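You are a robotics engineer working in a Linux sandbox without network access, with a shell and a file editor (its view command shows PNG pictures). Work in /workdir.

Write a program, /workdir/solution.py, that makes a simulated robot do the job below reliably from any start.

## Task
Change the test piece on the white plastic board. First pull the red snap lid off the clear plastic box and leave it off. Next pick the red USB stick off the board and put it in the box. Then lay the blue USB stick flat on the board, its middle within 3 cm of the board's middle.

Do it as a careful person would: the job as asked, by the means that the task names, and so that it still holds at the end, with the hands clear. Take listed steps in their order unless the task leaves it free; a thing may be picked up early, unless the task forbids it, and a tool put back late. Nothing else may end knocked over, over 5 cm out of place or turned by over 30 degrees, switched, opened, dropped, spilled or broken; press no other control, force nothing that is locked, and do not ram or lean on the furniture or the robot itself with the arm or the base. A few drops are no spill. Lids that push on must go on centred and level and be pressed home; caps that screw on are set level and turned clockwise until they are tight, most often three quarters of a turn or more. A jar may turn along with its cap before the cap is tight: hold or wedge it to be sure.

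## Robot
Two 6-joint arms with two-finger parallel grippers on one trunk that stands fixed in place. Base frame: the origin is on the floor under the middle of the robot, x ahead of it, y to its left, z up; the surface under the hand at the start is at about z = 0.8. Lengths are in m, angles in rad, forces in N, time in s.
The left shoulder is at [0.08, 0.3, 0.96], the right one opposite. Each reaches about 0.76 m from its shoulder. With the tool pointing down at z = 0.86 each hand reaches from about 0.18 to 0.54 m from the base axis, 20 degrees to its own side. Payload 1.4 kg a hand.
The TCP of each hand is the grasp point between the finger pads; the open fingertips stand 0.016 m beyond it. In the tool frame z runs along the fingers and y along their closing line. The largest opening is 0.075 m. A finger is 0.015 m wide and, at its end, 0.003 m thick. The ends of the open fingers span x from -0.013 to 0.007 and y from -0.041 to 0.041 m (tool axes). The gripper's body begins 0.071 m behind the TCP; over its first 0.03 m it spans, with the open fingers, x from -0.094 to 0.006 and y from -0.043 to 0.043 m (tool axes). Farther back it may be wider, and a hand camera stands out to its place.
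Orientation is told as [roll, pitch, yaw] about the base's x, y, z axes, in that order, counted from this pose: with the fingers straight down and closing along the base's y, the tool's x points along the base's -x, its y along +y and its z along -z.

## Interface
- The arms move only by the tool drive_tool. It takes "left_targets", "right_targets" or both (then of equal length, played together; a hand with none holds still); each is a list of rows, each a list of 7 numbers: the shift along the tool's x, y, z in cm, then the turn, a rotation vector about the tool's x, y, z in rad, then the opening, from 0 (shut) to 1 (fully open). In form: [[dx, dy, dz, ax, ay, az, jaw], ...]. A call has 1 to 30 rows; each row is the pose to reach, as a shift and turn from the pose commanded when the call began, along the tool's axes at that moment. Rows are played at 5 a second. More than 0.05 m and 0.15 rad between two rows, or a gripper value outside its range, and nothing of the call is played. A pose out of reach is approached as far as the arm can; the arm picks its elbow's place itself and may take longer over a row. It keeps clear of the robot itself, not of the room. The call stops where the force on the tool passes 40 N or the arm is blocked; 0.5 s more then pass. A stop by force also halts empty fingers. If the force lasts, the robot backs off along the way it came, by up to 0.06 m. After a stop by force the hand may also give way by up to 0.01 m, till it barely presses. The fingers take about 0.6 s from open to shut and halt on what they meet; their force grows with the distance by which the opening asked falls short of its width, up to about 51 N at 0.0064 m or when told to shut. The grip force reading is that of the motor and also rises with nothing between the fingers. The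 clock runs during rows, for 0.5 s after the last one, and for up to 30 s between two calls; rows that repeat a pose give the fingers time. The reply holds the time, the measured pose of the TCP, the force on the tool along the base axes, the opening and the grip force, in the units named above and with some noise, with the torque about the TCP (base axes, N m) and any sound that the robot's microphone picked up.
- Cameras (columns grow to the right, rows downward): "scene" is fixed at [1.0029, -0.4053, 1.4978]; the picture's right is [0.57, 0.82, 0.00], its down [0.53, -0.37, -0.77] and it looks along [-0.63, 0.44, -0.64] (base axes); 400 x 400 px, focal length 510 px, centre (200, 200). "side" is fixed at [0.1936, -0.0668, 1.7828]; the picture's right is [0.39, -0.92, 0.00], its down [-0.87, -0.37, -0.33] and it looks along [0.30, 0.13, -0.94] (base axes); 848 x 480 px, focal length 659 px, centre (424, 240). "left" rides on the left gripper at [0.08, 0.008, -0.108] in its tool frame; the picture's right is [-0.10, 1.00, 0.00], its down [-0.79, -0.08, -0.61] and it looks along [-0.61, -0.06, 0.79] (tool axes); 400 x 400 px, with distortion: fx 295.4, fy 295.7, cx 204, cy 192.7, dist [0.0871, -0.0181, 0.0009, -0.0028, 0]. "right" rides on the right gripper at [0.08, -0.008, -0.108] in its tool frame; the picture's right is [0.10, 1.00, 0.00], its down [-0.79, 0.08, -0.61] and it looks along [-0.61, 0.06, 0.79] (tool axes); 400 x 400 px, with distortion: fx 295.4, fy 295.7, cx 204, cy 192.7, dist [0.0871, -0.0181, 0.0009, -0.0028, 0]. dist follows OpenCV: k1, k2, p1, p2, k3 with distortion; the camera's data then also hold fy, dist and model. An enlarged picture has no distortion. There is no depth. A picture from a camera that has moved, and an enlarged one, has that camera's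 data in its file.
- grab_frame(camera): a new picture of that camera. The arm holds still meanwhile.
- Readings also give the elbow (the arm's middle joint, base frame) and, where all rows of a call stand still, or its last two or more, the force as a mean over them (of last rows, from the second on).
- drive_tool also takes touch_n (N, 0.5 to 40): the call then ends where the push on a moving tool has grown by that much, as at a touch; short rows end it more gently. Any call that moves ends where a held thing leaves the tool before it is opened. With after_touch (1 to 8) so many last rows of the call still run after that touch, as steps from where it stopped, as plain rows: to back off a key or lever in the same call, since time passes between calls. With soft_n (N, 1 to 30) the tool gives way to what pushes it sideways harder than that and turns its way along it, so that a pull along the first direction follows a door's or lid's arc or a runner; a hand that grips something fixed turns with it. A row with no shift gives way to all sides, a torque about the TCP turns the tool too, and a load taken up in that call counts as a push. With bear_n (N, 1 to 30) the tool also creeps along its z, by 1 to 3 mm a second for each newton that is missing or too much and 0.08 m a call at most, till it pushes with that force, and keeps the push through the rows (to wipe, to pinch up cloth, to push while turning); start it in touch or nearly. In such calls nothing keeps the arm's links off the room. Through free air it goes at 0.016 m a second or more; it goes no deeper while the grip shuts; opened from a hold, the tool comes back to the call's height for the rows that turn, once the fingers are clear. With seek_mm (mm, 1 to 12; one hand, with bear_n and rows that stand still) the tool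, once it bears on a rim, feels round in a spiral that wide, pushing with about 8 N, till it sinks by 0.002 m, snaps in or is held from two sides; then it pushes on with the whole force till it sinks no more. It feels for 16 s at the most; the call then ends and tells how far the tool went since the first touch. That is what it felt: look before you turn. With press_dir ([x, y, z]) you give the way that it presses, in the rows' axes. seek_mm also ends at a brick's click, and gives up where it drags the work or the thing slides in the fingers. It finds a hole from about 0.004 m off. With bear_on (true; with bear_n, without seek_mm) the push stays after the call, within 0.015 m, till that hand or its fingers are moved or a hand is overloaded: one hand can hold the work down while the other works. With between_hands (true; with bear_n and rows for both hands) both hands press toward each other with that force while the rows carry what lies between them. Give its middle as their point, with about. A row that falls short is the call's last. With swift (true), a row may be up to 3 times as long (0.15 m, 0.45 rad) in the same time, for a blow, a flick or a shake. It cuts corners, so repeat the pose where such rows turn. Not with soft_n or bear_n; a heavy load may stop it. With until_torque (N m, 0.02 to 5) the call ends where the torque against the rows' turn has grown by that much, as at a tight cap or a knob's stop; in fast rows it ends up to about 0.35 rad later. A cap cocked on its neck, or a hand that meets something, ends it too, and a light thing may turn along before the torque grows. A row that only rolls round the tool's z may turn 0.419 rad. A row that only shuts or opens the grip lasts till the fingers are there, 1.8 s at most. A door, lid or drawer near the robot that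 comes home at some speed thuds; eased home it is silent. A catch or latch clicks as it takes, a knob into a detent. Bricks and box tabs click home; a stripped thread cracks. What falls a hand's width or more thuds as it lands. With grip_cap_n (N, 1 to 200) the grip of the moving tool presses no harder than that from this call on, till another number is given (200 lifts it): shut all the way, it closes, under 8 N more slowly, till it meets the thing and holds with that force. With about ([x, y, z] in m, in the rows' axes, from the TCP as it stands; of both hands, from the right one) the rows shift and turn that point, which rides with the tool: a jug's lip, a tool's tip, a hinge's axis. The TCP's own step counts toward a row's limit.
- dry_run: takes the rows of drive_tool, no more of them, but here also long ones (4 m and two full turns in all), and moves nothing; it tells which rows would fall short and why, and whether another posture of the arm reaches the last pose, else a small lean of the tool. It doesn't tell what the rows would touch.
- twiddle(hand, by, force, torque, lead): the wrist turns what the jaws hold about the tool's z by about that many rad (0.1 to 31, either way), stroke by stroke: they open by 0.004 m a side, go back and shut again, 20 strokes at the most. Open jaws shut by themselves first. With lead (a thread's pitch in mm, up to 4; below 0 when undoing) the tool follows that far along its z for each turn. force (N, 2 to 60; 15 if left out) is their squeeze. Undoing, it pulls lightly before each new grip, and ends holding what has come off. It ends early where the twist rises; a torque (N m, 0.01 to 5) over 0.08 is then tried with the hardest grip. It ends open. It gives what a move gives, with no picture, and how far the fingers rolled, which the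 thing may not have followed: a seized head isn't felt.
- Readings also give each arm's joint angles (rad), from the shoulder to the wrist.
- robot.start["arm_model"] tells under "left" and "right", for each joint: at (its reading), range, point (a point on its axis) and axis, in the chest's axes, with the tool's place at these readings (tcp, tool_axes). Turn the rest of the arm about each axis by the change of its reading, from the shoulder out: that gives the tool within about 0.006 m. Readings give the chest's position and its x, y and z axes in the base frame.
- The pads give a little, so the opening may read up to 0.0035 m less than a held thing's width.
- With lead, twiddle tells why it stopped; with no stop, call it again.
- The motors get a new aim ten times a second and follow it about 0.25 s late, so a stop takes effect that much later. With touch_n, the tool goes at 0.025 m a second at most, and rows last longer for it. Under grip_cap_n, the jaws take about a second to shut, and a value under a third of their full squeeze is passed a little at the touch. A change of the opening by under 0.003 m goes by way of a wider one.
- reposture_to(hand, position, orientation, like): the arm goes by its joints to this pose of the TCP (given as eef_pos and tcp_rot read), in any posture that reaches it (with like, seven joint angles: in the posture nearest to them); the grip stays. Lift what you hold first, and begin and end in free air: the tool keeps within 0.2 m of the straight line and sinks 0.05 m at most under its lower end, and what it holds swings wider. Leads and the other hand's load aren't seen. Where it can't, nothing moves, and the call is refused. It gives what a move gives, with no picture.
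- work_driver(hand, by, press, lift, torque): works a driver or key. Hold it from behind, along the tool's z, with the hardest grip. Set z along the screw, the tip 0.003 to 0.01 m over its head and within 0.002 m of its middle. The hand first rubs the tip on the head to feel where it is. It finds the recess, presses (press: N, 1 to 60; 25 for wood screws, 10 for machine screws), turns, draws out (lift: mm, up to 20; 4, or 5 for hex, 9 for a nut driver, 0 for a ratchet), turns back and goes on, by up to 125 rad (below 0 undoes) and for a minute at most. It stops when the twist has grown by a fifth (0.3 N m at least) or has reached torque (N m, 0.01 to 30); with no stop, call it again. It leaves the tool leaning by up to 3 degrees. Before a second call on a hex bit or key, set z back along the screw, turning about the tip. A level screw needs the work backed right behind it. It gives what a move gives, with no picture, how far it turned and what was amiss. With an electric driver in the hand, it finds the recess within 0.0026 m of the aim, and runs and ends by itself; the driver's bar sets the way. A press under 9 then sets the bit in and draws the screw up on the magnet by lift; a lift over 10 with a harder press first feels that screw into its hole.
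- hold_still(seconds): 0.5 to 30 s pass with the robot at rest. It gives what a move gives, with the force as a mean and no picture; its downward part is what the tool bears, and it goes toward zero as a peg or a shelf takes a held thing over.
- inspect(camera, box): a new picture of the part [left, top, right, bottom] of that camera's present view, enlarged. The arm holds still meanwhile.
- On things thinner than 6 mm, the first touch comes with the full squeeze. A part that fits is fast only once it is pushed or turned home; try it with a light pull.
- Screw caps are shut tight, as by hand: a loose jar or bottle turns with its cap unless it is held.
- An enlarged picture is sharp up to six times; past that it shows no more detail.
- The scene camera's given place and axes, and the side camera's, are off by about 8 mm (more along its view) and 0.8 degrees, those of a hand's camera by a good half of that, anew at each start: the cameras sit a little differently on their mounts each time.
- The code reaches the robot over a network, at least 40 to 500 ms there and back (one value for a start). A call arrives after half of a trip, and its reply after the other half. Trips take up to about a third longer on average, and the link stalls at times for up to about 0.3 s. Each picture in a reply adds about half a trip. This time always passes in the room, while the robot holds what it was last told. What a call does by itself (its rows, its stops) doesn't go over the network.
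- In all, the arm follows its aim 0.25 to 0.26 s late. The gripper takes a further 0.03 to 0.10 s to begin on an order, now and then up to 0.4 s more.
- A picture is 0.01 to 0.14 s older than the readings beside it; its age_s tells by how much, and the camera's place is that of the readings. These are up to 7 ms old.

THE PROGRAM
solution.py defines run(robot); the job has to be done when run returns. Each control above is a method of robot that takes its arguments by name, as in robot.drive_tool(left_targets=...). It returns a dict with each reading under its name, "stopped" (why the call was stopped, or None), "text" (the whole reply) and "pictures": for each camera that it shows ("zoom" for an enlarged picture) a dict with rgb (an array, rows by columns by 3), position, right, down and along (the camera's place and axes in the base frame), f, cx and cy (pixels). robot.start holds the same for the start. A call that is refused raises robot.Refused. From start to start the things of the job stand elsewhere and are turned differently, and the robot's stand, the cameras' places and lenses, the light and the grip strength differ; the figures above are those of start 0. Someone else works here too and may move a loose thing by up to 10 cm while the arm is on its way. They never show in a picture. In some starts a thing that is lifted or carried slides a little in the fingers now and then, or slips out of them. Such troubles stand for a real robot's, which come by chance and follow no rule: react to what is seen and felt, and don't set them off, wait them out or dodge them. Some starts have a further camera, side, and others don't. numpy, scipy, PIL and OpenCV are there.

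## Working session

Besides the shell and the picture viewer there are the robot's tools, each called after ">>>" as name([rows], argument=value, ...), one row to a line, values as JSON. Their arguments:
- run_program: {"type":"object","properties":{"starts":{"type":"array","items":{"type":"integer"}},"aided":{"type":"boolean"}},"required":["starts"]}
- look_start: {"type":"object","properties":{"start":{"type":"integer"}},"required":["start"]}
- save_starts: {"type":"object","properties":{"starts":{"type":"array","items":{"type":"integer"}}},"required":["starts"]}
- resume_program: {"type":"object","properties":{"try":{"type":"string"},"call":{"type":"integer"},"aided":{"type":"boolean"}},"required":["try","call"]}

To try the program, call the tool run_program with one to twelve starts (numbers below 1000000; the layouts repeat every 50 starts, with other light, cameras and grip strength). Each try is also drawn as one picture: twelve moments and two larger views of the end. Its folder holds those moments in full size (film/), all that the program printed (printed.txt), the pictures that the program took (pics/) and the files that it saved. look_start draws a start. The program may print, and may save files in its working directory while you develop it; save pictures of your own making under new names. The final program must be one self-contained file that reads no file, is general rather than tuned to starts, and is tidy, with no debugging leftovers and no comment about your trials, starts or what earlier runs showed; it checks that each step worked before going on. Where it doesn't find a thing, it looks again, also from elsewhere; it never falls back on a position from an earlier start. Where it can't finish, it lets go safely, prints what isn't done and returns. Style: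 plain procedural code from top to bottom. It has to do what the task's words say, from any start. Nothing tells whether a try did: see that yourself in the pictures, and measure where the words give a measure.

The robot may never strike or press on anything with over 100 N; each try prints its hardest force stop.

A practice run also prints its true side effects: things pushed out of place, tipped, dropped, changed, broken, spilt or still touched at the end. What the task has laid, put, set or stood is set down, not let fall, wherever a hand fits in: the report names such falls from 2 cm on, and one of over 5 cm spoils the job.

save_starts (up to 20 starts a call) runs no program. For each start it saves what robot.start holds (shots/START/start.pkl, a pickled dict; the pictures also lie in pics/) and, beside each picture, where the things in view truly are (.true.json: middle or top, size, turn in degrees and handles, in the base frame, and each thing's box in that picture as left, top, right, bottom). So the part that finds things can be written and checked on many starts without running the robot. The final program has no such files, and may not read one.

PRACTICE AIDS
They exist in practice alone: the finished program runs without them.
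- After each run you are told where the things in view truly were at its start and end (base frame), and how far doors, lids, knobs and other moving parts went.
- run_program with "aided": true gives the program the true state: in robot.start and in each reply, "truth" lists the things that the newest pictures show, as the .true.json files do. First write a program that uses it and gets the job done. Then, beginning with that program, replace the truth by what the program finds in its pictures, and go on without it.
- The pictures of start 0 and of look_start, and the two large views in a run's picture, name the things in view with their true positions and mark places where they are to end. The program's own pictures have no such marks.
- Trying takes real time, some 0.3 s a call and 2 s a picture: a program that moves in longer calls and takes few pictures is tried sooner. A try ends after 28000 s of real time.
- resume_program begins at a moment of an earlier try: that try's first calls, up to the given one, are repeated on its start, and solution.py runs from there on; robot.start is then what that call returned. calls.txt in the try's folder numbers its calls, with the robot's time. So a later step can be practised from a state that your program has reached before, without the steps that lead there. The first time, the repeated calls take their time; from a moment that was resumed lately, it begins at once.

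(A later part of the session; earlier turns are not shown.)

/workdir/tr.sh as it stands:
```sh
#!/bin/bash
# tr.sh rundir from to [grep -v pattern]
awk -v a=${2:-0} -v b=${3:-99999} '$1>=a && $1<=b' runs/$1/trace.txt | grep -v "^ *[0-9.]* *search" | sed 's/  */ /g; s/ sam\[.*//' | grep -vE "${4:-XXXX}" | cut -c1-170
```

```bash
cd /workdir && cat src/c_task.py | sed -n 420,830p
```

```text
    if reached is not None and lower("right", reached[1], 0.008, depth, press) < 0.018:
        set_jaw("right", 0)
        if not holds("right") or gap("right") > 0.016:
            set_jaw("right", 0.04)
    rise("right")
    return reached[0] if holds("right") else None


def lid_goal():
    """The right hand's pose for laying the lid on a bare part of the table, to the right of the box's place."""
    home = state["home"]
    options = []
    for x in np.arange(0.32, 0.53, 0.02):
        for y in np.arange(-0.56, -0.2, 0.02):
            spot = frame((x, y, TABLE), yaw=-20)
            if outside_box(home, spot[:3, 3]) > 0.13:
                cost = 30 * clutter(state["table"], spot, 0.085, 0.12) + length((x - 0.4, y - home[1, 3] + 0.26))
                options.append((cost, at_height(spot, LOOSE_LID) @ RIM))
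    return best("right", options)[1]


def loose_lids(picture, near):
    return find_lids(picture, LOOSE_LID + ground(near) - TABLE)


def lay_lid_aside():
    """Set the lid down. If it falls on the way, the left hand swings aside and the right one fetches it."""
    goal = lid_goal()
    waiting = pose("left")
    aside = raised(forward("left", joints("left") - (0.5, 0, 0, 0, 0, 0, 0))[0], 0.02)
    for _ in range(3):
        if not holds("right"):
            below = level(pose("right") @ inv(RIM), LOOSE_LID)
            move("left", aside)
            seen = strongest([hit for picture in survey(["right"]) for hit in loose_lids(picture, below)], 0.5)
            pinch(below if seen is None else seen, loose_lids, RIM, 0.025, 0.006)
        if holds("right"):
            travel("right", leaned("right", at_height(goal, 0.93)), 0.02)
            if holds("right") or apart(pose("right"), goal) < 0.05:
                set_down("right", goal, 0.05)
                break
    if apart(pose("left"), waiting) > 0.02:
        settle("left", waiting)


def pinches_wall():
    return holds("right") and gap("right") < 0.014


def hand_over_box():
    """Pass the open box from the left hand to the right, which takes it by the wall."""
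    box = pose("left") @ state["in left"]
    for depth in (0.0, 0.008, 0.016):
        set_jaw("right", 0.05)
        if not grips_underside():
            break
        (move if depth else travel)("right", box @ frame((0, 0, 0.07)) @ WALL)
        settle("right", box @ frame((0, 0, 0.035)) @ WALL)
        move("right", box @ frame((0, 0, -depth)) @ WALL, 0.008)
        set_jaw("right", 0)
        if pinches_wall():
            break
    if pinches_wall() or not grips_underside():
        withdraw_left()
        travel("left", PARK["left"])


def box_place():
    """The box's old place, shifted a little to clear the blue stick or to come within easier reach."""
    home = state["home"]
    blue = strongest([hit for picture in state["table"] for hit in sticks(picture, "blue")], 0.5)
    room = 0.025 if blue is None else 0.095 + (inv(home) @ blue)[0, 3]
    return home @ frame((np.clip(room, -0.02 if home[0, 3] > 0.52 else 0.0, 0.025), 0, 0))


def stand_box(grip, place):
    """Stand the box that the right hand holds at a place; tells whether it was held to the end."""
    goal = reach_over(place, grip)
    travel("right", leaned("right", raised(goal, 0.065), -place[:3, 1]), 0.02)
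    state["box"] = place
    return set_down("right", goal, 0.03)


def open_boxes(picture, near):
    return find_open_box(picture, level(near), 0.12, 30)


def boxes(picture):
    """The open box, near where it was last seen or else anywhere round there."""
    found = find_open_box(picture, state["box"], 0.13, 30)
    return found if strongest(found, 0.75) is not None else find_open_box(picture, state["box"], 0.24, 90)


def fallen_boxes(picture, near, reach):
    """(quality, (way of lying, frame)) of the box for each way that it can lie."""
    return [(quality, (rest, level(T, ground(T)))) for rest in RESTS
            for quality, T in find_open_box(picture, near, reach, 180 if rest in ("side", "end") else 90, rest)]


def fallen_box():
    """How the box lies after a fall, and where according to the right hand's camera; (None, None) if unseen."""
    near = frame((*(state["box"][:2, 3] + BETWEEN_HANDS[:2, 3]) / 2, TABLE))
    pictures = survey()
    hit = search(lambda picture: fallen_boxes(picture, near, 0.22), pictures)
    if hit is None:
        return None, None
    box = hit[1]
    set_jaw("right", OPENING)
    travel("right", leaned("right", tool(box[:3, 3] + (-0.01, 0, 0.25)), pivot=box[:3, 3]))
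    close = fallen_boxes(look("right"), box, 0.06)
    found = close + [hit for picture in pictures for hit in fallen_boxes(picture, box, 0.06)]
    return strongest([(sum(quality for quality, other in found if other[0] == hit[0]), hit)
                      for certainty, hit in close if certainty > 0.5], 0) or (None, None)


def tip_upright(rest, box):
    """Push the box over by its upper rim, with the fingers shut; tells whether it lay on its side or end."""
    if rest not in ("side", "end"):
        return False
    height = 0.089 if rest == "side" else 0.155
    way = apply(box, [(-0.07, 0, height + 0.045), (-0.07, 0, height - 0.012), (0.06, 0, height + 0.006)])
    paths = [[leaned("right", tool(point, -22, yaw)) for point in way] for yaw in (0, 30, -30, 60)]
    over, behind, beyond = max(paths, key=lambda path: slack("right", path))
    set_jaw("right", 0)
    travel("right", over)
    if lower("right", behind, 0.03, 0.0) < 0.01:
        move("right", beyond, 0.015)
    rise("right", pose("right")[2, 3] + 0.04)
    set_jaw("right", 0.04)
    return True


def turn_box_upright():
    """Look how the open box lies and tip it back onto its foot; tells whether it stands upright."""
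    for _ in range(5):
        rest, box = fallen_box()
        if rest == "upright":
            state["box"] = box
            return True
        tip_upright(rest, box)
    return False


def put_box_at(place):
    """Bring the open box to a place from wherever it has got to; tells whether it stands upright."""
    for _ in range(4):
        if not turn_box_upright():
            return False
        if apart(state["box"], place) < 0.02 and abs(state["box"][:3, 1] @ place[:3, 0]) < 0.3:
            break
        if pinch(state["box"], open_boxes, WALL, 0.004, 0.0) is not None:
            stand_box(WALL, place)
    return True


def box_views(pictures):
    return [[(quality, T) for quality, T in boxes(picture) if quality > 0.6] for picture in pictures]


def box_as_stood(pictures):
    """Whether the fixed cameras show the box as they did just after it was stood in its place."""
    return not any(state["stood"]) or any(
        apart(A, B) < 0.02 and later > earlier - 0.12
        for before, after in zip(state["stood"], box_views(pictures)) for earlier, A in before for later, B in after)


def survey_box():
    """Survey the table; a box that may have been tipped is first set upright. None if that fails."""
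    pictures = survey()
    if box_as_stood(pictures):
        return pictures
    return survey() if turn_box_upright() else None


def take_lid_off():
    if not open_box():
        return False
    lay_lid_aside()
    hand_over_box()
    if holds("left"):
        return False
    place = box_place()
    stands = pinches_wall() and stand_box(WALL, place) and search(boxes, survey()) is not None
    if not stands and not put_box_at(place):
        return False
    state["stood"] = box_views(survey())
    return True


# ---------------------------------------------------------------- the sticks

def pick(hand, colour, stick):
    """Take a stick and lift it; returns where this hand found it, or None."""
    set_jaw(hand, 0.04)
    reached = approach(hand, level(stick, ground(stick)), lambda picture, near: sticks(picture, colour),
                       lambda stick: best(hand, grasps(hand, stick))[1], (0.07, 0.025))
    if reached is None:
        return None
    stick, goal = reached
    lower(hand, goal, 0.008, 0.03)
    set_jaw(hand, 0)
    if not holds(hand) or gap(hand) > 0.026:
        set_jaw(hand, 0.04)
    rise(hand, 0.91)
    return stick if holds(hand) else None


def lay(hand, spot):
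    """Lay the held stick flat on a spot. One that was taken up edgewise is only tipped over there."""
    flat = gap(hand) > 0.013
    goal = best(hand, lays(spot) if flat else lays(spot, (45, -45)))[1]
    if goal is None:
        return False
    travel(hand, leaned(hand, at_height(goal, 0.91)))
    return set_down(hand, goal, 0.029 if flat else 0.04) and flat


def put_in_box(hand):
    reached = approach(hand, state["box"], open_boxes, lambda box: best(hand, drops(box))[1] if holds(hand) else None,
                       (0.075,), 0.045)
    return reached is not None and set_down(hand, reached[1], 0.029, 0.06)


def relay_spot(pictures):
    """A bare, flat spot that both hands reach."""
    options = []
    for x in np.arange(0.30, 0.47, 0.02):
        for y in np.arange(-0.14, 0.17, 0.02):
            spot = frame((x, y, ground(frame((x, y, 0)))))
            tight = max(0, 0.05 - abs(off_board(spot))) + max(0, 0.07 - outside_box(state["box"], spot[:3, 3]))
            options.append((10 * tight + 10 * clutter(pictures, spot, 0.055, 0.045) + length((x - 0.34, y)), spot))
    for _, spot in sorted(options, key=lambda option: option[0]):
        if all(slack(hand, [spot @ tool((0, 0, 0.05), -22)]) > 0.1 for hand in HANDS):
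            return spot
    return frame((0.34, 0.0, TABLE))


def room_beside(colour, stick, pictures):
    """How far a stick lies from the box's wall, below 0 inside; a close one is measured within one picture."""
    room = outside_box(state["box"], stick[:3, 3])
    pair = search_pair(colour, boxes, pictures) if room < 0.055 else None
    return abs(room) if pair is None else outside_box(pair[1], pair[0][:3, 3])


def make_room(stick, pictures):
    """Stand the box a little way off from a stick that lies too close to it for the fingers."""
    options = []
    for x, y in product(np.arange(-0.08, 0.081, 0.02), repeat=2):
        place = state["box"] @ frame((x, y, 0))
        tight = max(0, 0.06 - outside_box(place, stick[:3, 3])) + max(0, place[0, 3] - 0.58) / 3
        options.append((length((x, y)) + 6 * tight + 5 * clutter(pictures, place, 0.07, 0.09)
                        + 2 * max(0, 0.085 - off_board(place)), (x, y, 0)))
    box = pinch(state["box"], open_boxes, WALL, 0.004, 0.0)
    if box is not None:
        stand_box(WALL, level(box) @ frame(min(options)[1]))


def carry(colour, stick, goals, deliver, pictures):
    """Take a stick to its goal, or to where the other hand can take it on; tells whether it got to the goal."""
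    ways = {hand: best(hand, grasps(hand, stick)) for hand in HANDS}
    picks = {hand: ways[hand][0] for hand in HANDS}
    puts = {hand: best(hand, goals)[0] - 0.2 * state["undelivered"].count(hand) for hand in HANDS}
    hand = max(HANDS, key=lambda hand: min(picks[hand], puts[hand]))
    direct = min(picks[hand], puts[hand]) > min(max(picks.values()), max(puts.values())) - 0.15
    if not direct:
        hand = max(HANDS, key=picks.get)
    taken = pick(hand, colour, stick)
    if taken is None:
        state["missed"].append((hand, stick if ways[hand][1] is None else ways[hand][1]))
        return False
    if direct and deliver(hand, taken):
        return True
    if holds(hand):
        if direct:
            state["undelivered"].append(hand)
        spot = relay_spot(pictures)
        travel(hand, leaned(hand, tool((*spot[:2, 3], 0.91), -22)))
        set_down(hand, spot @ tool((0, 0, 0.017), -22), 0.029)
    return False


def search_stick(colour, pictures):
    """Places where the hand found nothing to take count for less."""
    return search(lambda picture: [(quality - 0.15 * sum(apart(T, place) < 0.03 for _, place in state["missed"]), T)
                                   for quality, T in sticks(picture, colour)], pictures)


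def search_pair(colour, find_goal, pictures):
    """A stick and its goal from one picture, so that the camera's own error drops out."""
    def find(picture):
        goals = find_goal(picture)
        return [(min(quality, 1.0) * min(certainty, 1.0) + 0.01 * certainty, (stick, goal))
                for quality, stick in sticks(picture, colour) for certainty, goal in goals]
    return search(find, pictures)


def put_red_in_box():
    state.update(missed=[], undelivered=[])
    for _ in range(9):
        pictures = survey_box()
        if pictures is None:
            break
        box, stick = search(boxes, pictures), search_stick("red", pictures)
        if box is None or stick is None:
            continue
        state["box"] = level(box)
        room = room_beside("red", stick, pictures)
        if room < 0:
            return True
        if room < 0.03:
            make_room(stick, pictures)
        else:
            carry("red", stick, drops(state["box"]), lambda hand, taken: put_in_box(hand), pictures)
    return False


def boards(picture):
    return find_board(picture, state["board"])


def lay_blue_on_board():
    state.update(missed=[], undelivered=[])
    laid = False
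    for attempt in range(9):
        pictures = survey_box()
        if pictures is None:
            break
        board, stick = search(boards, pictures), search_stick("blue", pictures)
        if board is None or stick is None:
            continue
        state["board"] = board
        if 0 < room_beside("blue", stick, pictures) < 0.03:
            make_room(stick, pictures)
            continue
        pair = search_pair("blue", boards, pictures) if apart(stick, board) < 0.12 else None
        miss = None
        if pair is not None:
            miss = apply(pair[0], (0, 0.007, 0))[:2] - pair[1][:2, 3]
            if laid and length(miss) < (0.014 if attempt < 5 else 0.022):
                return True

        def deliver(hand, taken):
            if miss is None or apart(taken, stick) > 0.04:
                return lay(hand, board)
            return lay(hand, frame((*(taken[:2, 3] - miss), BOARD_TOP)))

        laid = carry("blue", stick, lays(board), deliver, pictures)
    return False


# ---------------------------------------------------------------- the job

def find_workplace():
    """Learn the hands' cameras, look the table over and find the board, which is where the red stick lies."""
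    for hand, lookout in LOOKOUTS:
        if not state["mounts"][hand]:
            travel(hand, leaned(hand, lookout))
            look(hand)
            park(hand)
    pictures = survey()
    red = search(lambda picture: find_sticks(picture, "red", BOARD_TOP), pictures)
    state["board"] = None if red is None else search(lambda picture: find_board(picture, red), pictures)
    travel("right", OVER_FREE_TABLE)
    state["table"] = pictures + [look("right")]
    return state["board"] is not None


def leave_box_in_place():
    """A box that had to make room, or gave way, goes back to its place, with the red stick still in it."""
    return box_as_stood(survey()) or put_box_at(box_place()) and put_red_in_box()


def let_go():
    """Set down whatever is still held and clear the hands."""
    if grips_underside():
        if not holds("right"):
            move("left", raised(pose("left"), -0.025), 0.006)
        withdraw_left()
    for hand in HANDS:
        if hand == "right" and pinches_rim():
            stand_box(RIM, box_place())
        elif holds(hand):
            lower(hand, at_height(pose(hand), TABLE + 0.06), 0.05, 0.05)
            set_jaw(hand, gap(hand) + 0.012)
        park(hand)


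def run(robot):
    state.clear()
    state.update(robot=robot, now=dict(robot.start), jaw={hand: 1.0 for hand in HANDS},
                 mounts={hand: [] for hand in HANDS})
    steps = [(find_workplace, "find the board with the red stick"),
             (take_lid_off, "take the lid off the box"),
             (put_red_in_box, "put the red stick in the box"),
             (lay_blue_on_board, "lay the blue stick on the board"),
             (leave_box_in_place, "leave the box in its place")]
    try:
        for hand in HANDS:
            take_in(hand, robot.start["pictures"][hand])
        while steps and steps[0][0]():
            steps.pop(0)
    except robot.Refused as refusal:
        print("A move was refused:", refusal)
    let_go()
    print("Not done: " + "; ".join(text for _, text in steps) if steps else "Done.")
```

```bash
cd /workdir && ./tr.sh 037_start200 690 1250 "sticks|gap|find_open|fallen_boxes" | head -150; cat runs/037_start200/printed.txt | tail -20; tail -20 solution.py
```

```text
 701.2 >approach right <0.562 -0.159 0.800 h-0 t0> [0.040] 0.030
 706.2 pic 4 right call 7 <0.518 -0.194 0.988 h-67 t13>
 710.9 pic 5 right call 10 <0.520 -0.186 0.885 h-110 t3>
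 713.8 approach = [<0.568 -0.153 0.788 h1 t3> <0.530 -0.153 0.849 h-117 t1>]
 722.4 lower right <0.530 -0.153 0.849 h-117 t1> 0.008 0.004 0.000 = -0.006
 728.9 pinch = <0.568 -0.153 0.788 h1 t3>
 728.9 >stand_box <-0.040 0.000 0.060 h-90 t4> <0.628 -0.152 0.800 h1 t0>
 731.1 >set_down right <0.588 -0.153 0.860 h-89 t16> 0.030
 758.7 lower right <0.588 -0.153 0.860 h-89 t16> 0.008 0.030 = -0.028
 773.4 set_down = True
 773.4 stand_box = True
 779.2 pic 6 side call 62
 779.2 pic 7 scene call 63
 779.2 box_as_stood [pic pic] = False
 779.2 >turn_box_upright
 779.2 >fallen_box
 779.2 pic 8 side call 64
 779.2 pic 9 scene call 65
 818.7 pic 10 right call 68 <0.507 -0.187 1.028 h29 t24>
 818.7 fallen_box = [upside down <0.591 -0.158 0.800 h3 t0>]
 818.7 >tip_upright upside down <0.591 -0.158 0.800 h3 t0>
 818.7 tip_upright = False
 818.7 >fallen_box
 829.1 pic 11 side call 70
 829.1 pic 12 scene call 71
 866.6 pic 13 right call 74 <0.502 -0.184 1.030 h31 t24>
 866.6 fallen_box = [upright <0.599 -0.156 0.800 h-1 t0>]
 866.6 turn_box_upright = True
 878.8 pic 14 side call 76
 878.8 pic 15 scene call 77
 878.8 room_beside red <0.515 -0.148 0.800 h0 t0> [pic pic] = 0.060
 878.8 >carry red <0.515 -0.148 0.800 h0 t0> [..] [pic pic]
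 878.8 >pick right red <0.515 -0.148 0.800 h0 t0>
 890.1 >approach right <0.515 -0.148 0.800 h0 t0> [0.070 0.025]
 894.6 pic 16 right call 80 <0.502 -0.246 0.970 h76 t23>
 900.6 pic 17 right call 83 <0.493 -0.155 0.883 h90 t22>
 906.0 pic 18 right call 86 <0.500 -0.160 0.833 h92 t22>
 910.1 approach = [<0.507 -0.160 0.791 h1 t1> <0.507 -0.160 0.808 h93 t23>]
 918.5 lower right <0.507 -0.160 0.808 h93 t23> 0.008 0.030 = 0.004
 924.1 pick = <0.507 -0.160 0.791 h1 t1>
 924.1 >put_in_box right
 924.1 >approach right <0.616 -0.159 0.800 h-1 t0> [0.075] 0.045
 930.5 pic 19 right call 101 <0.496 -0.189 0.952 h4 t34>
 937.0 pic 20 right call 103 <0.539 -0.266 0.961 h36 t24>
 946.0 pic 21 right call 105 <0.494 -0.212 0.921 h48 t34>
 950.9 pic 22 right call 107 <0.482 -0.255 0.975 h73 t20>
 950.9 put_in_box = False
 950.9 relay_spot [pic pic] = <0.360 -0.020 0.800 h0 t0>
 957.1 >set_down right <0.360 -0.020 0.817 h0 t22> 0.029
 981.1 lower right <0.360 -0.020 0.817 h0 t22> 0.008 0.030 = -0.006
 995.8 set_down = True
 995.8 carry = False
1001.7 pic 23 side call 145
1001.7 pic 24 scene call 146
1001.7 box_as_stood [pic pic] = False
1001.7 >turn_box_upright
1001.7 >fallen_box
1001.7 pic 25 side call 147
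1001.7 pic 26 scene call 148
1041.2 pic 27 right call 151 <0.504 -0.187 1.028 h31 t24>
1041.2 fallen_box = [upside down <0.588 -0.158 0.800 h-0 t0>]
1041.2 >tip_upright upside down <0.588 -0.158 0.800 h-0 t0>
1041.2 tip_upright = False
1041.2 >fallen_box
1052.7 pic 28 side call 153
1052.7 pic 29 scene call 154
1090.1 pic 30 right call 157 <0.502 -0.185 1.029 h29 t24>
1090.1 fallen_box = [upside down <0.587 -0.158 0.800 h-1 t0>]
1090.1 >tip_upright upside down <0.587 -0.158 0.800 h-1 t0>
1090.1 tip_upright = False
1090.1 >fallen_box
1100.7 pic 31 side call 159
1100.7 pic 32 scene call 160
1138.2 pic 33 right call 163 <0.503 -0.185 1.030 h31 t24>
1138.2 fallen_box = [upside down <0.587 -0.158 0.800 h-1 t0>]
1138.2 >tip_upright upside down <0.587 -0.158 0.800 h-1 t0>
1138.2 tip_upright = False
1138.2 >fallen_box
1149.5 pic 34 side call 165
1149.5 pic 35 scene call 166
1187.0 pic 36 right call 169 <0.500 -0.183 1.029 h31 t24>
1187.0 fallen_box = [upside down <0.587 -0.158 0.800 h-1 t0>]
1187.0 >tip_upright upside down <0.587 -0.158 0.800 h-1 t0>
1187.0 tip_upright = False
1187.0 >fallen_box
1199.2 pic 37 side call 171
1199.2 pic 38 scene call 172
1236.7 pic 39 right call 175 <0.501 -0.184 1.029 h30 t24>
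1236.7 fallen_box = [upside down <0.588 -0.159 0.800 h3 t0>]
1236.7 >tip_upright upside down <0.588 -0.159 0.800 h3 t0>
1236.7 tip_upright = False
1236.7 turn_box_upright = False
1236.7 put_red_in_box = False
1236.7 >let_go
Not done: put the red stick in the box; lay the blue stick on the board; leave the box in its place
time 1246.3 calls 176 pics 40 {'left': array([ 6., -2., -9.]), 'right': array([-2.,  3.,  6.])}
    try:
        _run(NoSide(robot) if NO_SIDE else robot)
    except Exception:
        print("CRASH", traceback.format_exc())
    print("time", state["now"]["time"], "calls", CALLS[0], "pics", len(LOG), {h: (1000 * np.median(m, 0)).round() for h, m in state["mounts"].items() if m})
    pickle.dump(LOG, open("log.pkl", "wb"))
NO_SIDE = False
def resumed(home, board, mounts, first, jaws=(1.0, 1.0)):
    global find_workplace, take_lid_off
    def setup():
        state.update(home=home, box=home, board=board, mounts={h: [np.array(m) / 1000] * 5 for h, m in zip(HANDS, mounts)}, jaw=dict(zip(HANDS, jaws)))
        state["table"] = []; state["stood"] = []
        return True
    find_workplace, take_lid_off = setup, first
def first():
    state["box"] = frame((0.549, -0.158, 0.8))
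    state["table"] = survey()
    state["stood"] = box_views(state["table"])
    return True
resumed(frame((0.55, -0.152, 0.8)), frame((0.561, 0.212, 0.813)), [(6, -2, -9), (-2, 3, 6)], first, (0.4, 1.0))
```

```bash
cd /workdir && cat src/b_vision.py
```

```text
# ---------------------------------------------------------------- pictures

def project(picture, points):
    """Pixels of points given in the base frame."""
    points = np.asarray(points) - picture["position"]
    depth = np.maximum(points @ picture["along"], 0.01)
    x, y = points @ picture["right"] / depth, points @ picture["down"] / depth
    if picture.get("dist") is not None:
        k1, k2, p1, p2 = picture["dist"][:4]
        r2 = np.minimum(x * x + y * y, 2.0)
        k = 1 + k1 * r2 + k2 * r2 * r2
        x, y = x * k + 2 * p1 * x * y + p2 * (r2 + 2 * x * x), y * k + p1 * (r2 + 2 * y * y) + 2 * p2 * x * y
    return np.stack([picture["cx"] + picture["f"] * x, picture["cy"] + picture.get("fy", picture["f"]) * y], -1)


def sample(image, pixels):
    """Values of an image at pixels of any array shape."""
    flat = np.clip(pixels, -9999, 9999).astype(np.float32).reshape(-1, pixels.shape[-2], 2)
    values = cv2.remap(image, flat, None, cv2.INTER_LINEAR, borderMode=cv2.BORDER_REPLICATE)
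    return values.reshape(pixels.shape[:-1] + image.shape[2:])


def in_view(picture, pixels):
    """Which pixels lie in the picture and aren't hidden by the camera's own gripper."""
    return sample(picture["clear"], pixels[None])[0] > 0.99


def prepare(picture, hand_pose=None, opening=OPENING, mount=(0, 0, 0)):
    """Add the channels used below to a picture, and mask the gripper of a hand's camera."""
    picture = dict(picture)
    rgb = cv2.GaussianBlur(picture["rgb"].astype(np.float32), (0, 0), 0.7) + 6
    clear = np.zeros(rgb.shape[:2], np.float32)
    clear[2:-2, 2:-2] = 1
    if hand_pose is not None:
        picture["position"] = picture["position"] + hand_pose[:3, :3] @ mount
        parts = [[(x, y, z) for x in (-0.1, 0.008) for y in (-0.055, 0.055) for z in (-0.061, -0.09)]]
        for side in (-1, 1):
            parts.append([(x, side * (opening / 2 + y), z)
                          for far, thick, z in ((-0.008, 0.004, 0.017), (-0.1, 0.023, -0.045), (-0.1, 0.023, -0.07))
                          for x in (far, 0.006) for y in (0, thick)])
        for part in parts:
            hull = cv2.convexHull(np.round(project(picture, apply(hand_pose, part))).astype(np.int32))
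            cv2.fillConvexPoly(clear, hull, 0)
    brightness = rgb.mean(2)
    seen = (clear > 0) & (rgb.max(2) < 258) & (rgb.min(2) > 0.6 * rgb.max(2))
    white = np.ones(3)
    if seen.sum() > 500:
        white = np.median(rgb[seen & (brightness >= np.percentile(brightness[seen], 65))], axis=0)
    red, green, blue = np.moveaxis(np.log(rgb / white.astype(np.float32)), 2, 0)
    picture.update(clear=clear, light=(red + green + blue) / 3, hue=green - blue,
                   red=red - np.maximum(green, blue), blue=blue - np.maximum(red, green))
    return picture


# ---------------------------------------------------------------- fitting outlines

def changed(T, points, changes):
    """Points of the frame T after each of several small shifts and turns (rows of 6) of it."""
    turns = Rotation.from_rotvec(changes[:, 3:]).as_matrix()
    return apply(T, points @ turns.transpose(0, 2, 1) + changes[:, None, :3])


def edge_normals(picture, T, points, tangents):
    """Pixels of outline points and the outline's normals there, pointing outward."""
    pixels = project(picture, apply(T, points))
    along = project(picture, apply(T, points + 0.001 * tangents)) - pixels
    along /= np.linalg.norm(along, axis=1, keepdims=True) + 1e-9
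    return pixels, np.column_stack([-along[:, 1], along[:, 0]])


def share_in_view(picture, T, outline):
    points = outline(apply(inv(T), picture["position"]))[0]
    return float(in_view(picture, project(picture, apply(T, points))).mean())


def fit(picture, image, outline, guess, spread, contrast):
    """Fit a thing's outline to the edges where `image` falls by about `contrast` or more.

    outline(eye) gives points and tangents in the thing's frame, counter-clockwise as seen
    from the eye. `spread` is the doubt about the guess: three shifts (m) and three turns
    (rad) in the thing's frame. Returns the frame and the share of the visible outline that
    lies on an edge.
    """
    spread = np.maximum(spread, 1e-6)
    eye = apply(inv(guess), picture["position"])
    points, tangents = outline(eye)
    change = np.zeros(6)

    def placed(change):
        T = frame(change[:3])
        T[:3, :3] = turn_matrix(change[3:])
        return guess @ T

    random = np.random.default_rng(0)
    scatter = np.diag(spread ** 2)
    for _ in range(9):
        tries = random.multivariate_normal(change, scatter, 700, method="cholesky")
        pixels, normals = edge_normals(picture, placed(change), points, tangents)
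        shown = in_view(picture, pixels)
        if shown.sum() < 8:
            return guess, 0.0
        moved = project(picture, changed(guess, points[shown], tries))
        width = np.clip(0.5 * np.median(np.abs(((moved - pixels[shown]) * normals[shown]).sum(2))), 1.5, 7)
        fall = sample(image, moved - width * normals[shown]) - sample(image, moved + width * normals[shown])
        score = (np.tanh(fall / contrast) * sample(picture["clear"], moved)).mean(1)
        best = tries[np.argsort(0.004 * ((tries / spread) ** 2).sum(1) - score)[:35]]
        change = best.mean(0)
        scatter = 0.75 * np.cov(best.T) + 0.25 * scatter
    for reach in (6, 5, 4, 3, 3):
        points, tangents = outline(apply(inv(placed(change)), picture["position"]))
        pixels, normals = edge_normals(picture, placed(change), points, tangents)
        shown = in_view(picture, pixels - 3 * normals) & in_view(picture, pixels + 3 * normals)
        if shown.sum() < 8:
            return guess, 0.0
        points, pixels, normals = points[shown], pixels[shown], normals[shown]
        offsets = np.arange(-reach, reach + 0.1, 0.25)
        across = pixels[:, None] + offsets[:, None] * normals[:, None]
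        fall = sample(image, across - 1.5 * normals[:, None]) - sample(image, across + 1.5 * normals[:, None])
        found, weight = offsets[fall.argmax(1)], np.clip(fall.max(1) / contrast, 0, 1)

        def misses(change):
            moved = project(picture, changed(guess, points, change[None]))[0]
            miss = ((moved - pixels) * normals).sum(1) - found
            return np.r_[weight * np.sign(miss) * np.sqrt(np.log1p(miss ** 2)), 0.7 * change / spread]

        change = least_squares(misses, change, x_scale=spread, max_nfev=12).x
    return placed(change), float(np.mean((np.abs(found) < 1.6) & (weight > 0.5)))


def line(start, end, count):
    points = np.linspace(start, end, count)
    return points, np.tile(np.subtract(end, start) / length(np.subtract(end, start)), (count, 1))


def joined(parts):
    return np.vstack([part[0] for part in parts]), np.vstack([part[1] for part in parts])


def finger_outline(opening):
    """The fingers' ends as the hand's camera sees them, in the tool frame."""
    parts = []
    for side in (-1, 1):
        inner, outer = side * opening / 2, side * (opening / 2 + 0.003)
        edges = [((0.005, inner + side * 0.0006, 0.016), (0.005, outer - side * 0.0006, 0.016), 4),
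                 ((0.005, outer + side * 0.0001, 0.0145), (0.005, outer + side * 0.0022, 0.002), 8),
                 ((-0.012, inner, 0.011), (0.002, inner, 0.016), 8)]
        parts += [line(*((a, b) if side < 0 else (b, a)), count) for a, b, count in edges]
    return joined(parts)


def rounded(half_width, half_length, radius, count=72):
    """Points round a rounded rectangle and the outward directions there."""
    a, b = half_width - radius, half_length - radius
    points, outward = [], []
    for quarter, (x, y) in enumerate(((a, b), (-a, b), (-a, -b), (a, -b))):
        for angle in (quarter + np.linspace(0, 1, 6)) * np.pi / 2:
            outward.append((np.cos(angle), np.sin(angle)))
            points.append(np.add((x, y), np.multiply(radius, outward[-1])))
        run = 2 * (b if quarter % 2 else a)
        steps = max(2, round(count * run / (4 * (half_width + half_length))))
        for share in np.arange(1, steps) / steps:
            outward.append(outward[-1])
            points.append(points[-1] + np.array([-outward[-1][1], outward[-1][0]]) * run / steps)
    return np.array(points), np.array(outward)


def silhouette(points, outward, profile, eye):
    """Outline of a body with this (outset, height) profile along its edge, as seen from the eye."""
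    outset, height = np.array(profile).T
    away = ((eye[:2] - points) * outward).sum(1)
    best = ((outset - away[:, None]) / np.maximum(np.abs(eye[2] - height), 1e-4)).argmax(1)
    turn = 1 if eye[2] > height.mean() else -1
    return (np.column_stack([points + outset[best, None] * outward, height[best]]),
            turn * np.column_stack([-outward[:, 1], outward[:, 0], np.zeros(len(points))]))


def lid_outline(eye):
    """The lid's outline in the frame of the box: origin under its middle, y along it."""
    points, outward = rounded(0.049, 0.085, 0.029)
    skirt = np.abs(points[:, 0]) > 0.029
    parts = [silhouette(points[skirt], outward[skirt], [(0, 0.051), (0, 0.0655), (-0.0024, 0.068)], eye)]
    for end in (-1, 1):
        tab = np.linspace((-0.022, end * 0.085), (0.022, end * 0.085), 8)
        profile = [(0.0007, 0.041), (0.0007, 0.0655), (-0.0024, 0.068)]
        parts.append(silhouette(tab, np.tile((0.0, end), (8, 1)), profile, eye))
    return joined(parts)


def underside_outline(eye):
    """What shows red from under the box's +y end: the near skirt, and the lid in the box's mouth."""
    points, tangents = lid_outline(eye)
    near = points[:, 1] > 0.03
    mouth, outward = rounded(0.0395, 0.0754, 0.021)
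    far = mouth[:, 1] < 0.02
    return joined([(points[near], tangents[near]), silhouette(mouth[far], outward[far], [(0, 0.058)], eye),
                   line((0.022, 0.0846, 0.041), (-0.022, 0.0846, 0.041), 8)])


def stick_outline(eye):
    """The coloured body of a USB stick; its frame lies under the body's middle, y along it."""
    return silhouette(*rounded(0.0097, 0.0215, 0.005, 36), [(0, 0.002), (0, 0.007)], eye)


def edgewise_outline(eye):
    """The same for a stick that stands on its narrow side."""
    profile = [(-0.002, 0), (0, 0.004), (0, 0.0155), (-0.002, 0.0194)]
    return silhouette(*rounded(0.0045, 0.0215, 0.003, 36), profile, eye)


def box_edges(eye, rest):
    """Points round the mouth and foot of the open box, lying as `rest` tells, and their tangents.

    The tangents are zero where the eye, or each of several, doesn't see the point on the outline.
    """
    points, outward = rounded(0.0445, 0.0805, 0.025, 30)
    mouth, out = np.insert(points, 2, 0.06, 1), np.insert(outward, 2, 0, 1)
    eye = apply(inv(rest), eye)[..., None, :]
    facing = np.where(((eye - mouth) * (out - (0, 0, 0.14))).sum(-1) > 0, 1, 0)
    sense = np.concatenate([(eye[..., 2] > 0.06) - facing, facing - (eye[..., 2] < 0.002)], -1)
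    tangents = np.tile(np.cross((0, 0, 1), out), (2, 1)) @ rest[:3, :3].T
    return apply(rest, np.vstack([mouth, mouth - 0.008 * out - (0, 0, 0.058)])), tangents * sense[..., None]


# ---------------------------------------------------------------- finding things

# The ways the open box can lie. On its side or end, the mouth faces -x.
RESTS = {"upright": frame(),
         "side": frame((0.024, 0, 0), pitch=-81) @ frame((0.036, 0, 0)),
         "end": frame((0.018, 0, 0), pitch=-81) @ frame((0.072, 0, 0), yaw=90),
         "upside down": frame((0, 0, 0.061), pitch=180)}


def top_view(picture, place, half, cell):
    """Pixels of a level square grid about the frame `place`; rows run along its y, columns along its x."""
    ticks = np.arange(-half, half + cell / 2, cell)
    x, y = np.meshgrid(ticks, ticks)
    return project(picture, apply(place, np.dstack([x, y, 0 * x])))


def patches(picture, colour, z, cell, core, least):
    """Patches of a colour, seen as if they lay at height z: (frame with y along it, width, length)."""
    place, half = frame((0.42, -0.04, z)), 0.6
    mask = (picture[colour] > least) & (picture["clear"] > 0) & (picture["light"] > -2.0)
    if colour == "red":
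        mask &= picture["hue"] < 0.25 + 0.15 * picture["red"]
    mask = (sample(mask.astype(np.float32), top_view(picture, place, half, cell)) > 0.5).astype(np.uint8)
    mask[:, :int((0.12 - place[0, 3] + half) / cell)] = 0
    disc = cv2.getStructuringElement(cv2.MORPH_ELLIPSE, (int(core / cell) | 1,) * 2)
    count, labels, boxes, _ = cv2.connectedComponentsWithStats(cv2.dilate(mask, disc))
    found = []
    for label, (left, top, across, down, _) in enumerate(boxes[1:], 1):
        part = np.s_[top:top + down, left:left + across]
        points = cv2.findNonZero(mask[part] * (labels[part] == label))
        (u, v), (width, long), angle = cv2.minAreaRect(points)
        if width > long:
            width, long, angle = long, width, angle + 90
        if len(points) > 0.2 * width * long:
            spot = apply(place, ((left + u) * cell - half, (top + v) * cell - half, 0))
            found.append((frame(spot, yaw=(angle + 90) % 180 - 90), width * cell, long * cell))
    return found


def doubt(picture, shift, turn):
    """Spread for a fit: a hand's camera also sees the table at a slightly wrong height and tilt."""
    return [shift, shift, 0.007, 0.05, 0.05, turn] if picture.get("dist") is not None else [shift, shift, 0, 0, 0, turn]


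def find_lids(picture, base=TABLE):
    """(quality, frame) for each lid in a picture; the frame is that of a box under it at height `base`."""
    found = []
    for place, width, long in patches(picture, "red", base + 0.06, 0.002, 0.004, 0.3):
        if 0.05 < width < 0.15 and 0.08 < long < 0.24:
            whole = long > 0.15
            for yaw in (0,) if whole else (0, 90):
                guess = at_height(place, base) @ frame(yaw=yaw)
                T, quality = fit(picture, picture["red"], lid_outline, guess,
                                 doubt(picture, 0.008 if whole else 0.02, 0.12 if whole else 0.25), 0.25)
                quality *= min(1.0, share_in_view(picture, T, lid_outline) / 0.4)
                found.append((quality, T if abs(heading(T)) <= 90 else T @ frame(yaw=180)))
    return found


def find_sticks(picture, colour, base):
    """(quality, frame) for each USB stick of that colour lying at height `base`.

    The frame's y points to the plug, which is the end that the label lies nearer to.
    """
    found = []
    for least in (0.35, 0.15):
        for place, width, long in patches(picture, colour, base + 0.005, 0.001, 0.014, least):
            if not (0.008 < width < 0.042 and 0.022 < long < 0.075) or place[0, 3] > 0.8:
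                continue
            if any(quality > 0.8 and length(T[:2, 3] - place[:2, 3]) < 0.03 for quality, T in found):
                continue
            size = int(0.016 * picture["f"] / length(place[:3, 3] - picture["position"])) | 1
            filled = cv2.morphologyEx(1 - np.exp(-picture[colour]), cv2.MORPH_CLOSE,
                                      cv2.getStructuringElement(cv2.MORPH_ELLIPSE, (size, size)))
            spread = np.multiply(doubt(picture, 0.004, 0.2), [1, 1.5, 1, 0.3, 0.3, 1])
            T, quality = fit(picture, filled, stick_outline, at_height(place, base), spread, 0.12)
            if quality < 0.7:
                other, certainty = fit(picture, filled, edgewise_outline, at_height(place, base), spread, 0.12)
                if certainty > max(0.7, quality + 0.15):
                    T, quality = other, certainty - 0.15
            ends = [top_view(picture, T @ frame((0, end * 0.016, 0.008)), 0.004, 0.001) for end in (1, -1)]
            depth = [sample(picture[colour], end).mean() for end in ends]
            orange = sample(picture["hue"], ends[np.argmax(depth)]).mean() > 0.4 * max(depth)
            if max(depth) > (0.6 if colour == "red" else 0.22) and not orange:
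                quality *= min(1.0, share_in_view(picture, T, stick_outline) / 0.8)
                found.append((quality, T if depth[0] < depth[1] else T @ frame(yaw=180)))
    return found


def find_open_box(picture, near, reach, turn, rest="upright"):
    """[(quality, frame)] of the clear box within `reach` (m) and `turn` (degrees) of the frame `near`.

    It shows a little darker than the table; coloured and black things are left out.
    """
    def outline(eye):
        points, tangents = box_edges(eye, RESTS[rest])
        return points[tangents.any(1)], tangents[tangents.any(1)]

    def scores(T, shifts):
        eyes = apply(inv(T), picture["position"]) - shifts
        points, tangents = box_edges(eyes, RESTS[rest])
        out = np.cross(points - eyes[:, None], tangents)
        size = np.linalg.norm(out, axis=2)
        out *= 0.005 / (size[:, :, None] + 1e-9)
        inner, outer = (project(picture, apply(T, points + shifts[:, None] + step)) for step in (-out, out))
        shown = sample(picture["clear"], inner) * sample(picture["clear"], outer) * (size > 0)
        rise = np.tanh((sample(picture["light"], outer) - sample(picture["light"], inner)) / 0.08)
        return (shown * (rise - 0.2)).sum(1) / (shown.sum(1) + 0.3 * (size > 0).sum(1))

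    plain = (picture["red"] < 0.25) & (picture["blue"] < 0.3) & (picture["light"] > -1.0)
    picture = dict(picture, clear=picture["clear"] * cv2.erode(plain.astype(np.float32), np.ones((5, 5))))
    steps = np.arange(-reach, reach + 0.001, 0.006)
    grid = np.array([(x, y, 0) for x in steps for y in steps if np.hypot(x, y) < reach])
    turned = [near @ frame(yaw=yaw) for yaw in np.arange(-turn, turn + 1, 6)]
    score = np.array([scores(T, grid) for T in turned])
    places = np.array([apply(T, grid) for T in turned])
    least = max(0.2, score.max() - 0.12)
    found = []
    while score.max() > least and len(found) < 4:
        row, column = np.unravel_index(score.argmax(), score.shape)
        T, quality = fit(picture, -picture["light"], outline, turned[row] @ frame(grid[column]),
                         doubt(picture, 0.005, 0.06), 0.06)
        found.append((float(max(score[row, column], scores(T, np.zeros((1, 3)))[0]) + quality / 2), T))
        score[np.linalg.norm(places - places[row, column], axis=2) < 0.02] = 0
    return sorted(found, key=lambda hit: -hit[0])[:1]


def find_board(picture, near):
    """[(quality, frame)] of the board, whose middle lies within 0.2 m of the frame `near`.

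    It is white on white, so every place and turn is scored by the faint steps in brightness
    along its four edges, and by the black-framed plate in one of its corners.
    """
    cell, side, corner, reach = 0.002, 82, 68, 100

    def window(image, dx, dy):
        x, y = len(image) // 2 + dx, len(image) // 2 + dy
        return image[y - reach:y + reach + 1, x - reach:x + reach + 1]

    def along(image, axis, count):
        return cv2.blur(image.astype(np.float32), (1, count) if axis else (count, 1))

    best = (-np.inf, None)
    for yaw in np.arange(-45, 45, 1.25):
        place = frame((*near[:2, 3], BOARD_TOP), yaw=yaw)
        pixels = top_view(picture, place, 0.4, cell)
        light = sample(picture["light"], pixels)
        shown = cv2.erode(sample(picture["clear"], pixels), np.ones((5, 5))) > 0.99
        support, bars = [0, 0], []
        for axis in (0, 1):
            smooth = along(light, axis, 9)
            at = {k: np.roll(smooth, -k, axis) for k in (-12, -4, -1, 1, 4, 12)}
            for end in (-1, 1):
                fall = at[-end] - at[end] - 0.25 * np.maximum(at[-4 * end] - at[4 * end], 0)
                step = np.tanh(fall / 0.012) * shown * (at[-4 * end] > -0.7)
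                step *= np.where(step < 0, 0.5, np.where(at[12 * end] > -0.8, 1.0, 0.35))
                support[axis] += window(along(step, axis, 2 * side), end * side * axis, end * side * (1 - axis))
                dark = np.minimum((np.roll(light, 3 * end, axis) - light) / 0.4, 1) * shown
                bars.append(np.roll(along(dark, axis, 21), -12 * end, axis))
        plate = cv2.dilate(np.maximum(np.min(bars, 0), 0), np.ones((5, 5)))
        plate = np.max([window(plate, dx, dy) for dx in (-corner, corner) for dy in (-corner, corner)], 0)
        score = support[0] + support[1] + plate
        row, column = np.unravel_index(score.argmax(), score.shape)
        if score[row, column] > best[0]:
            quality = float(min(support[0][row, column], support[1][row, column]) + 0.5 * plate[row, column])
            best = (score[row, column], (quality, place @ frame(((column - reach) * cell, (row - reach) * cell, 0))))
    return [best[1]]
```

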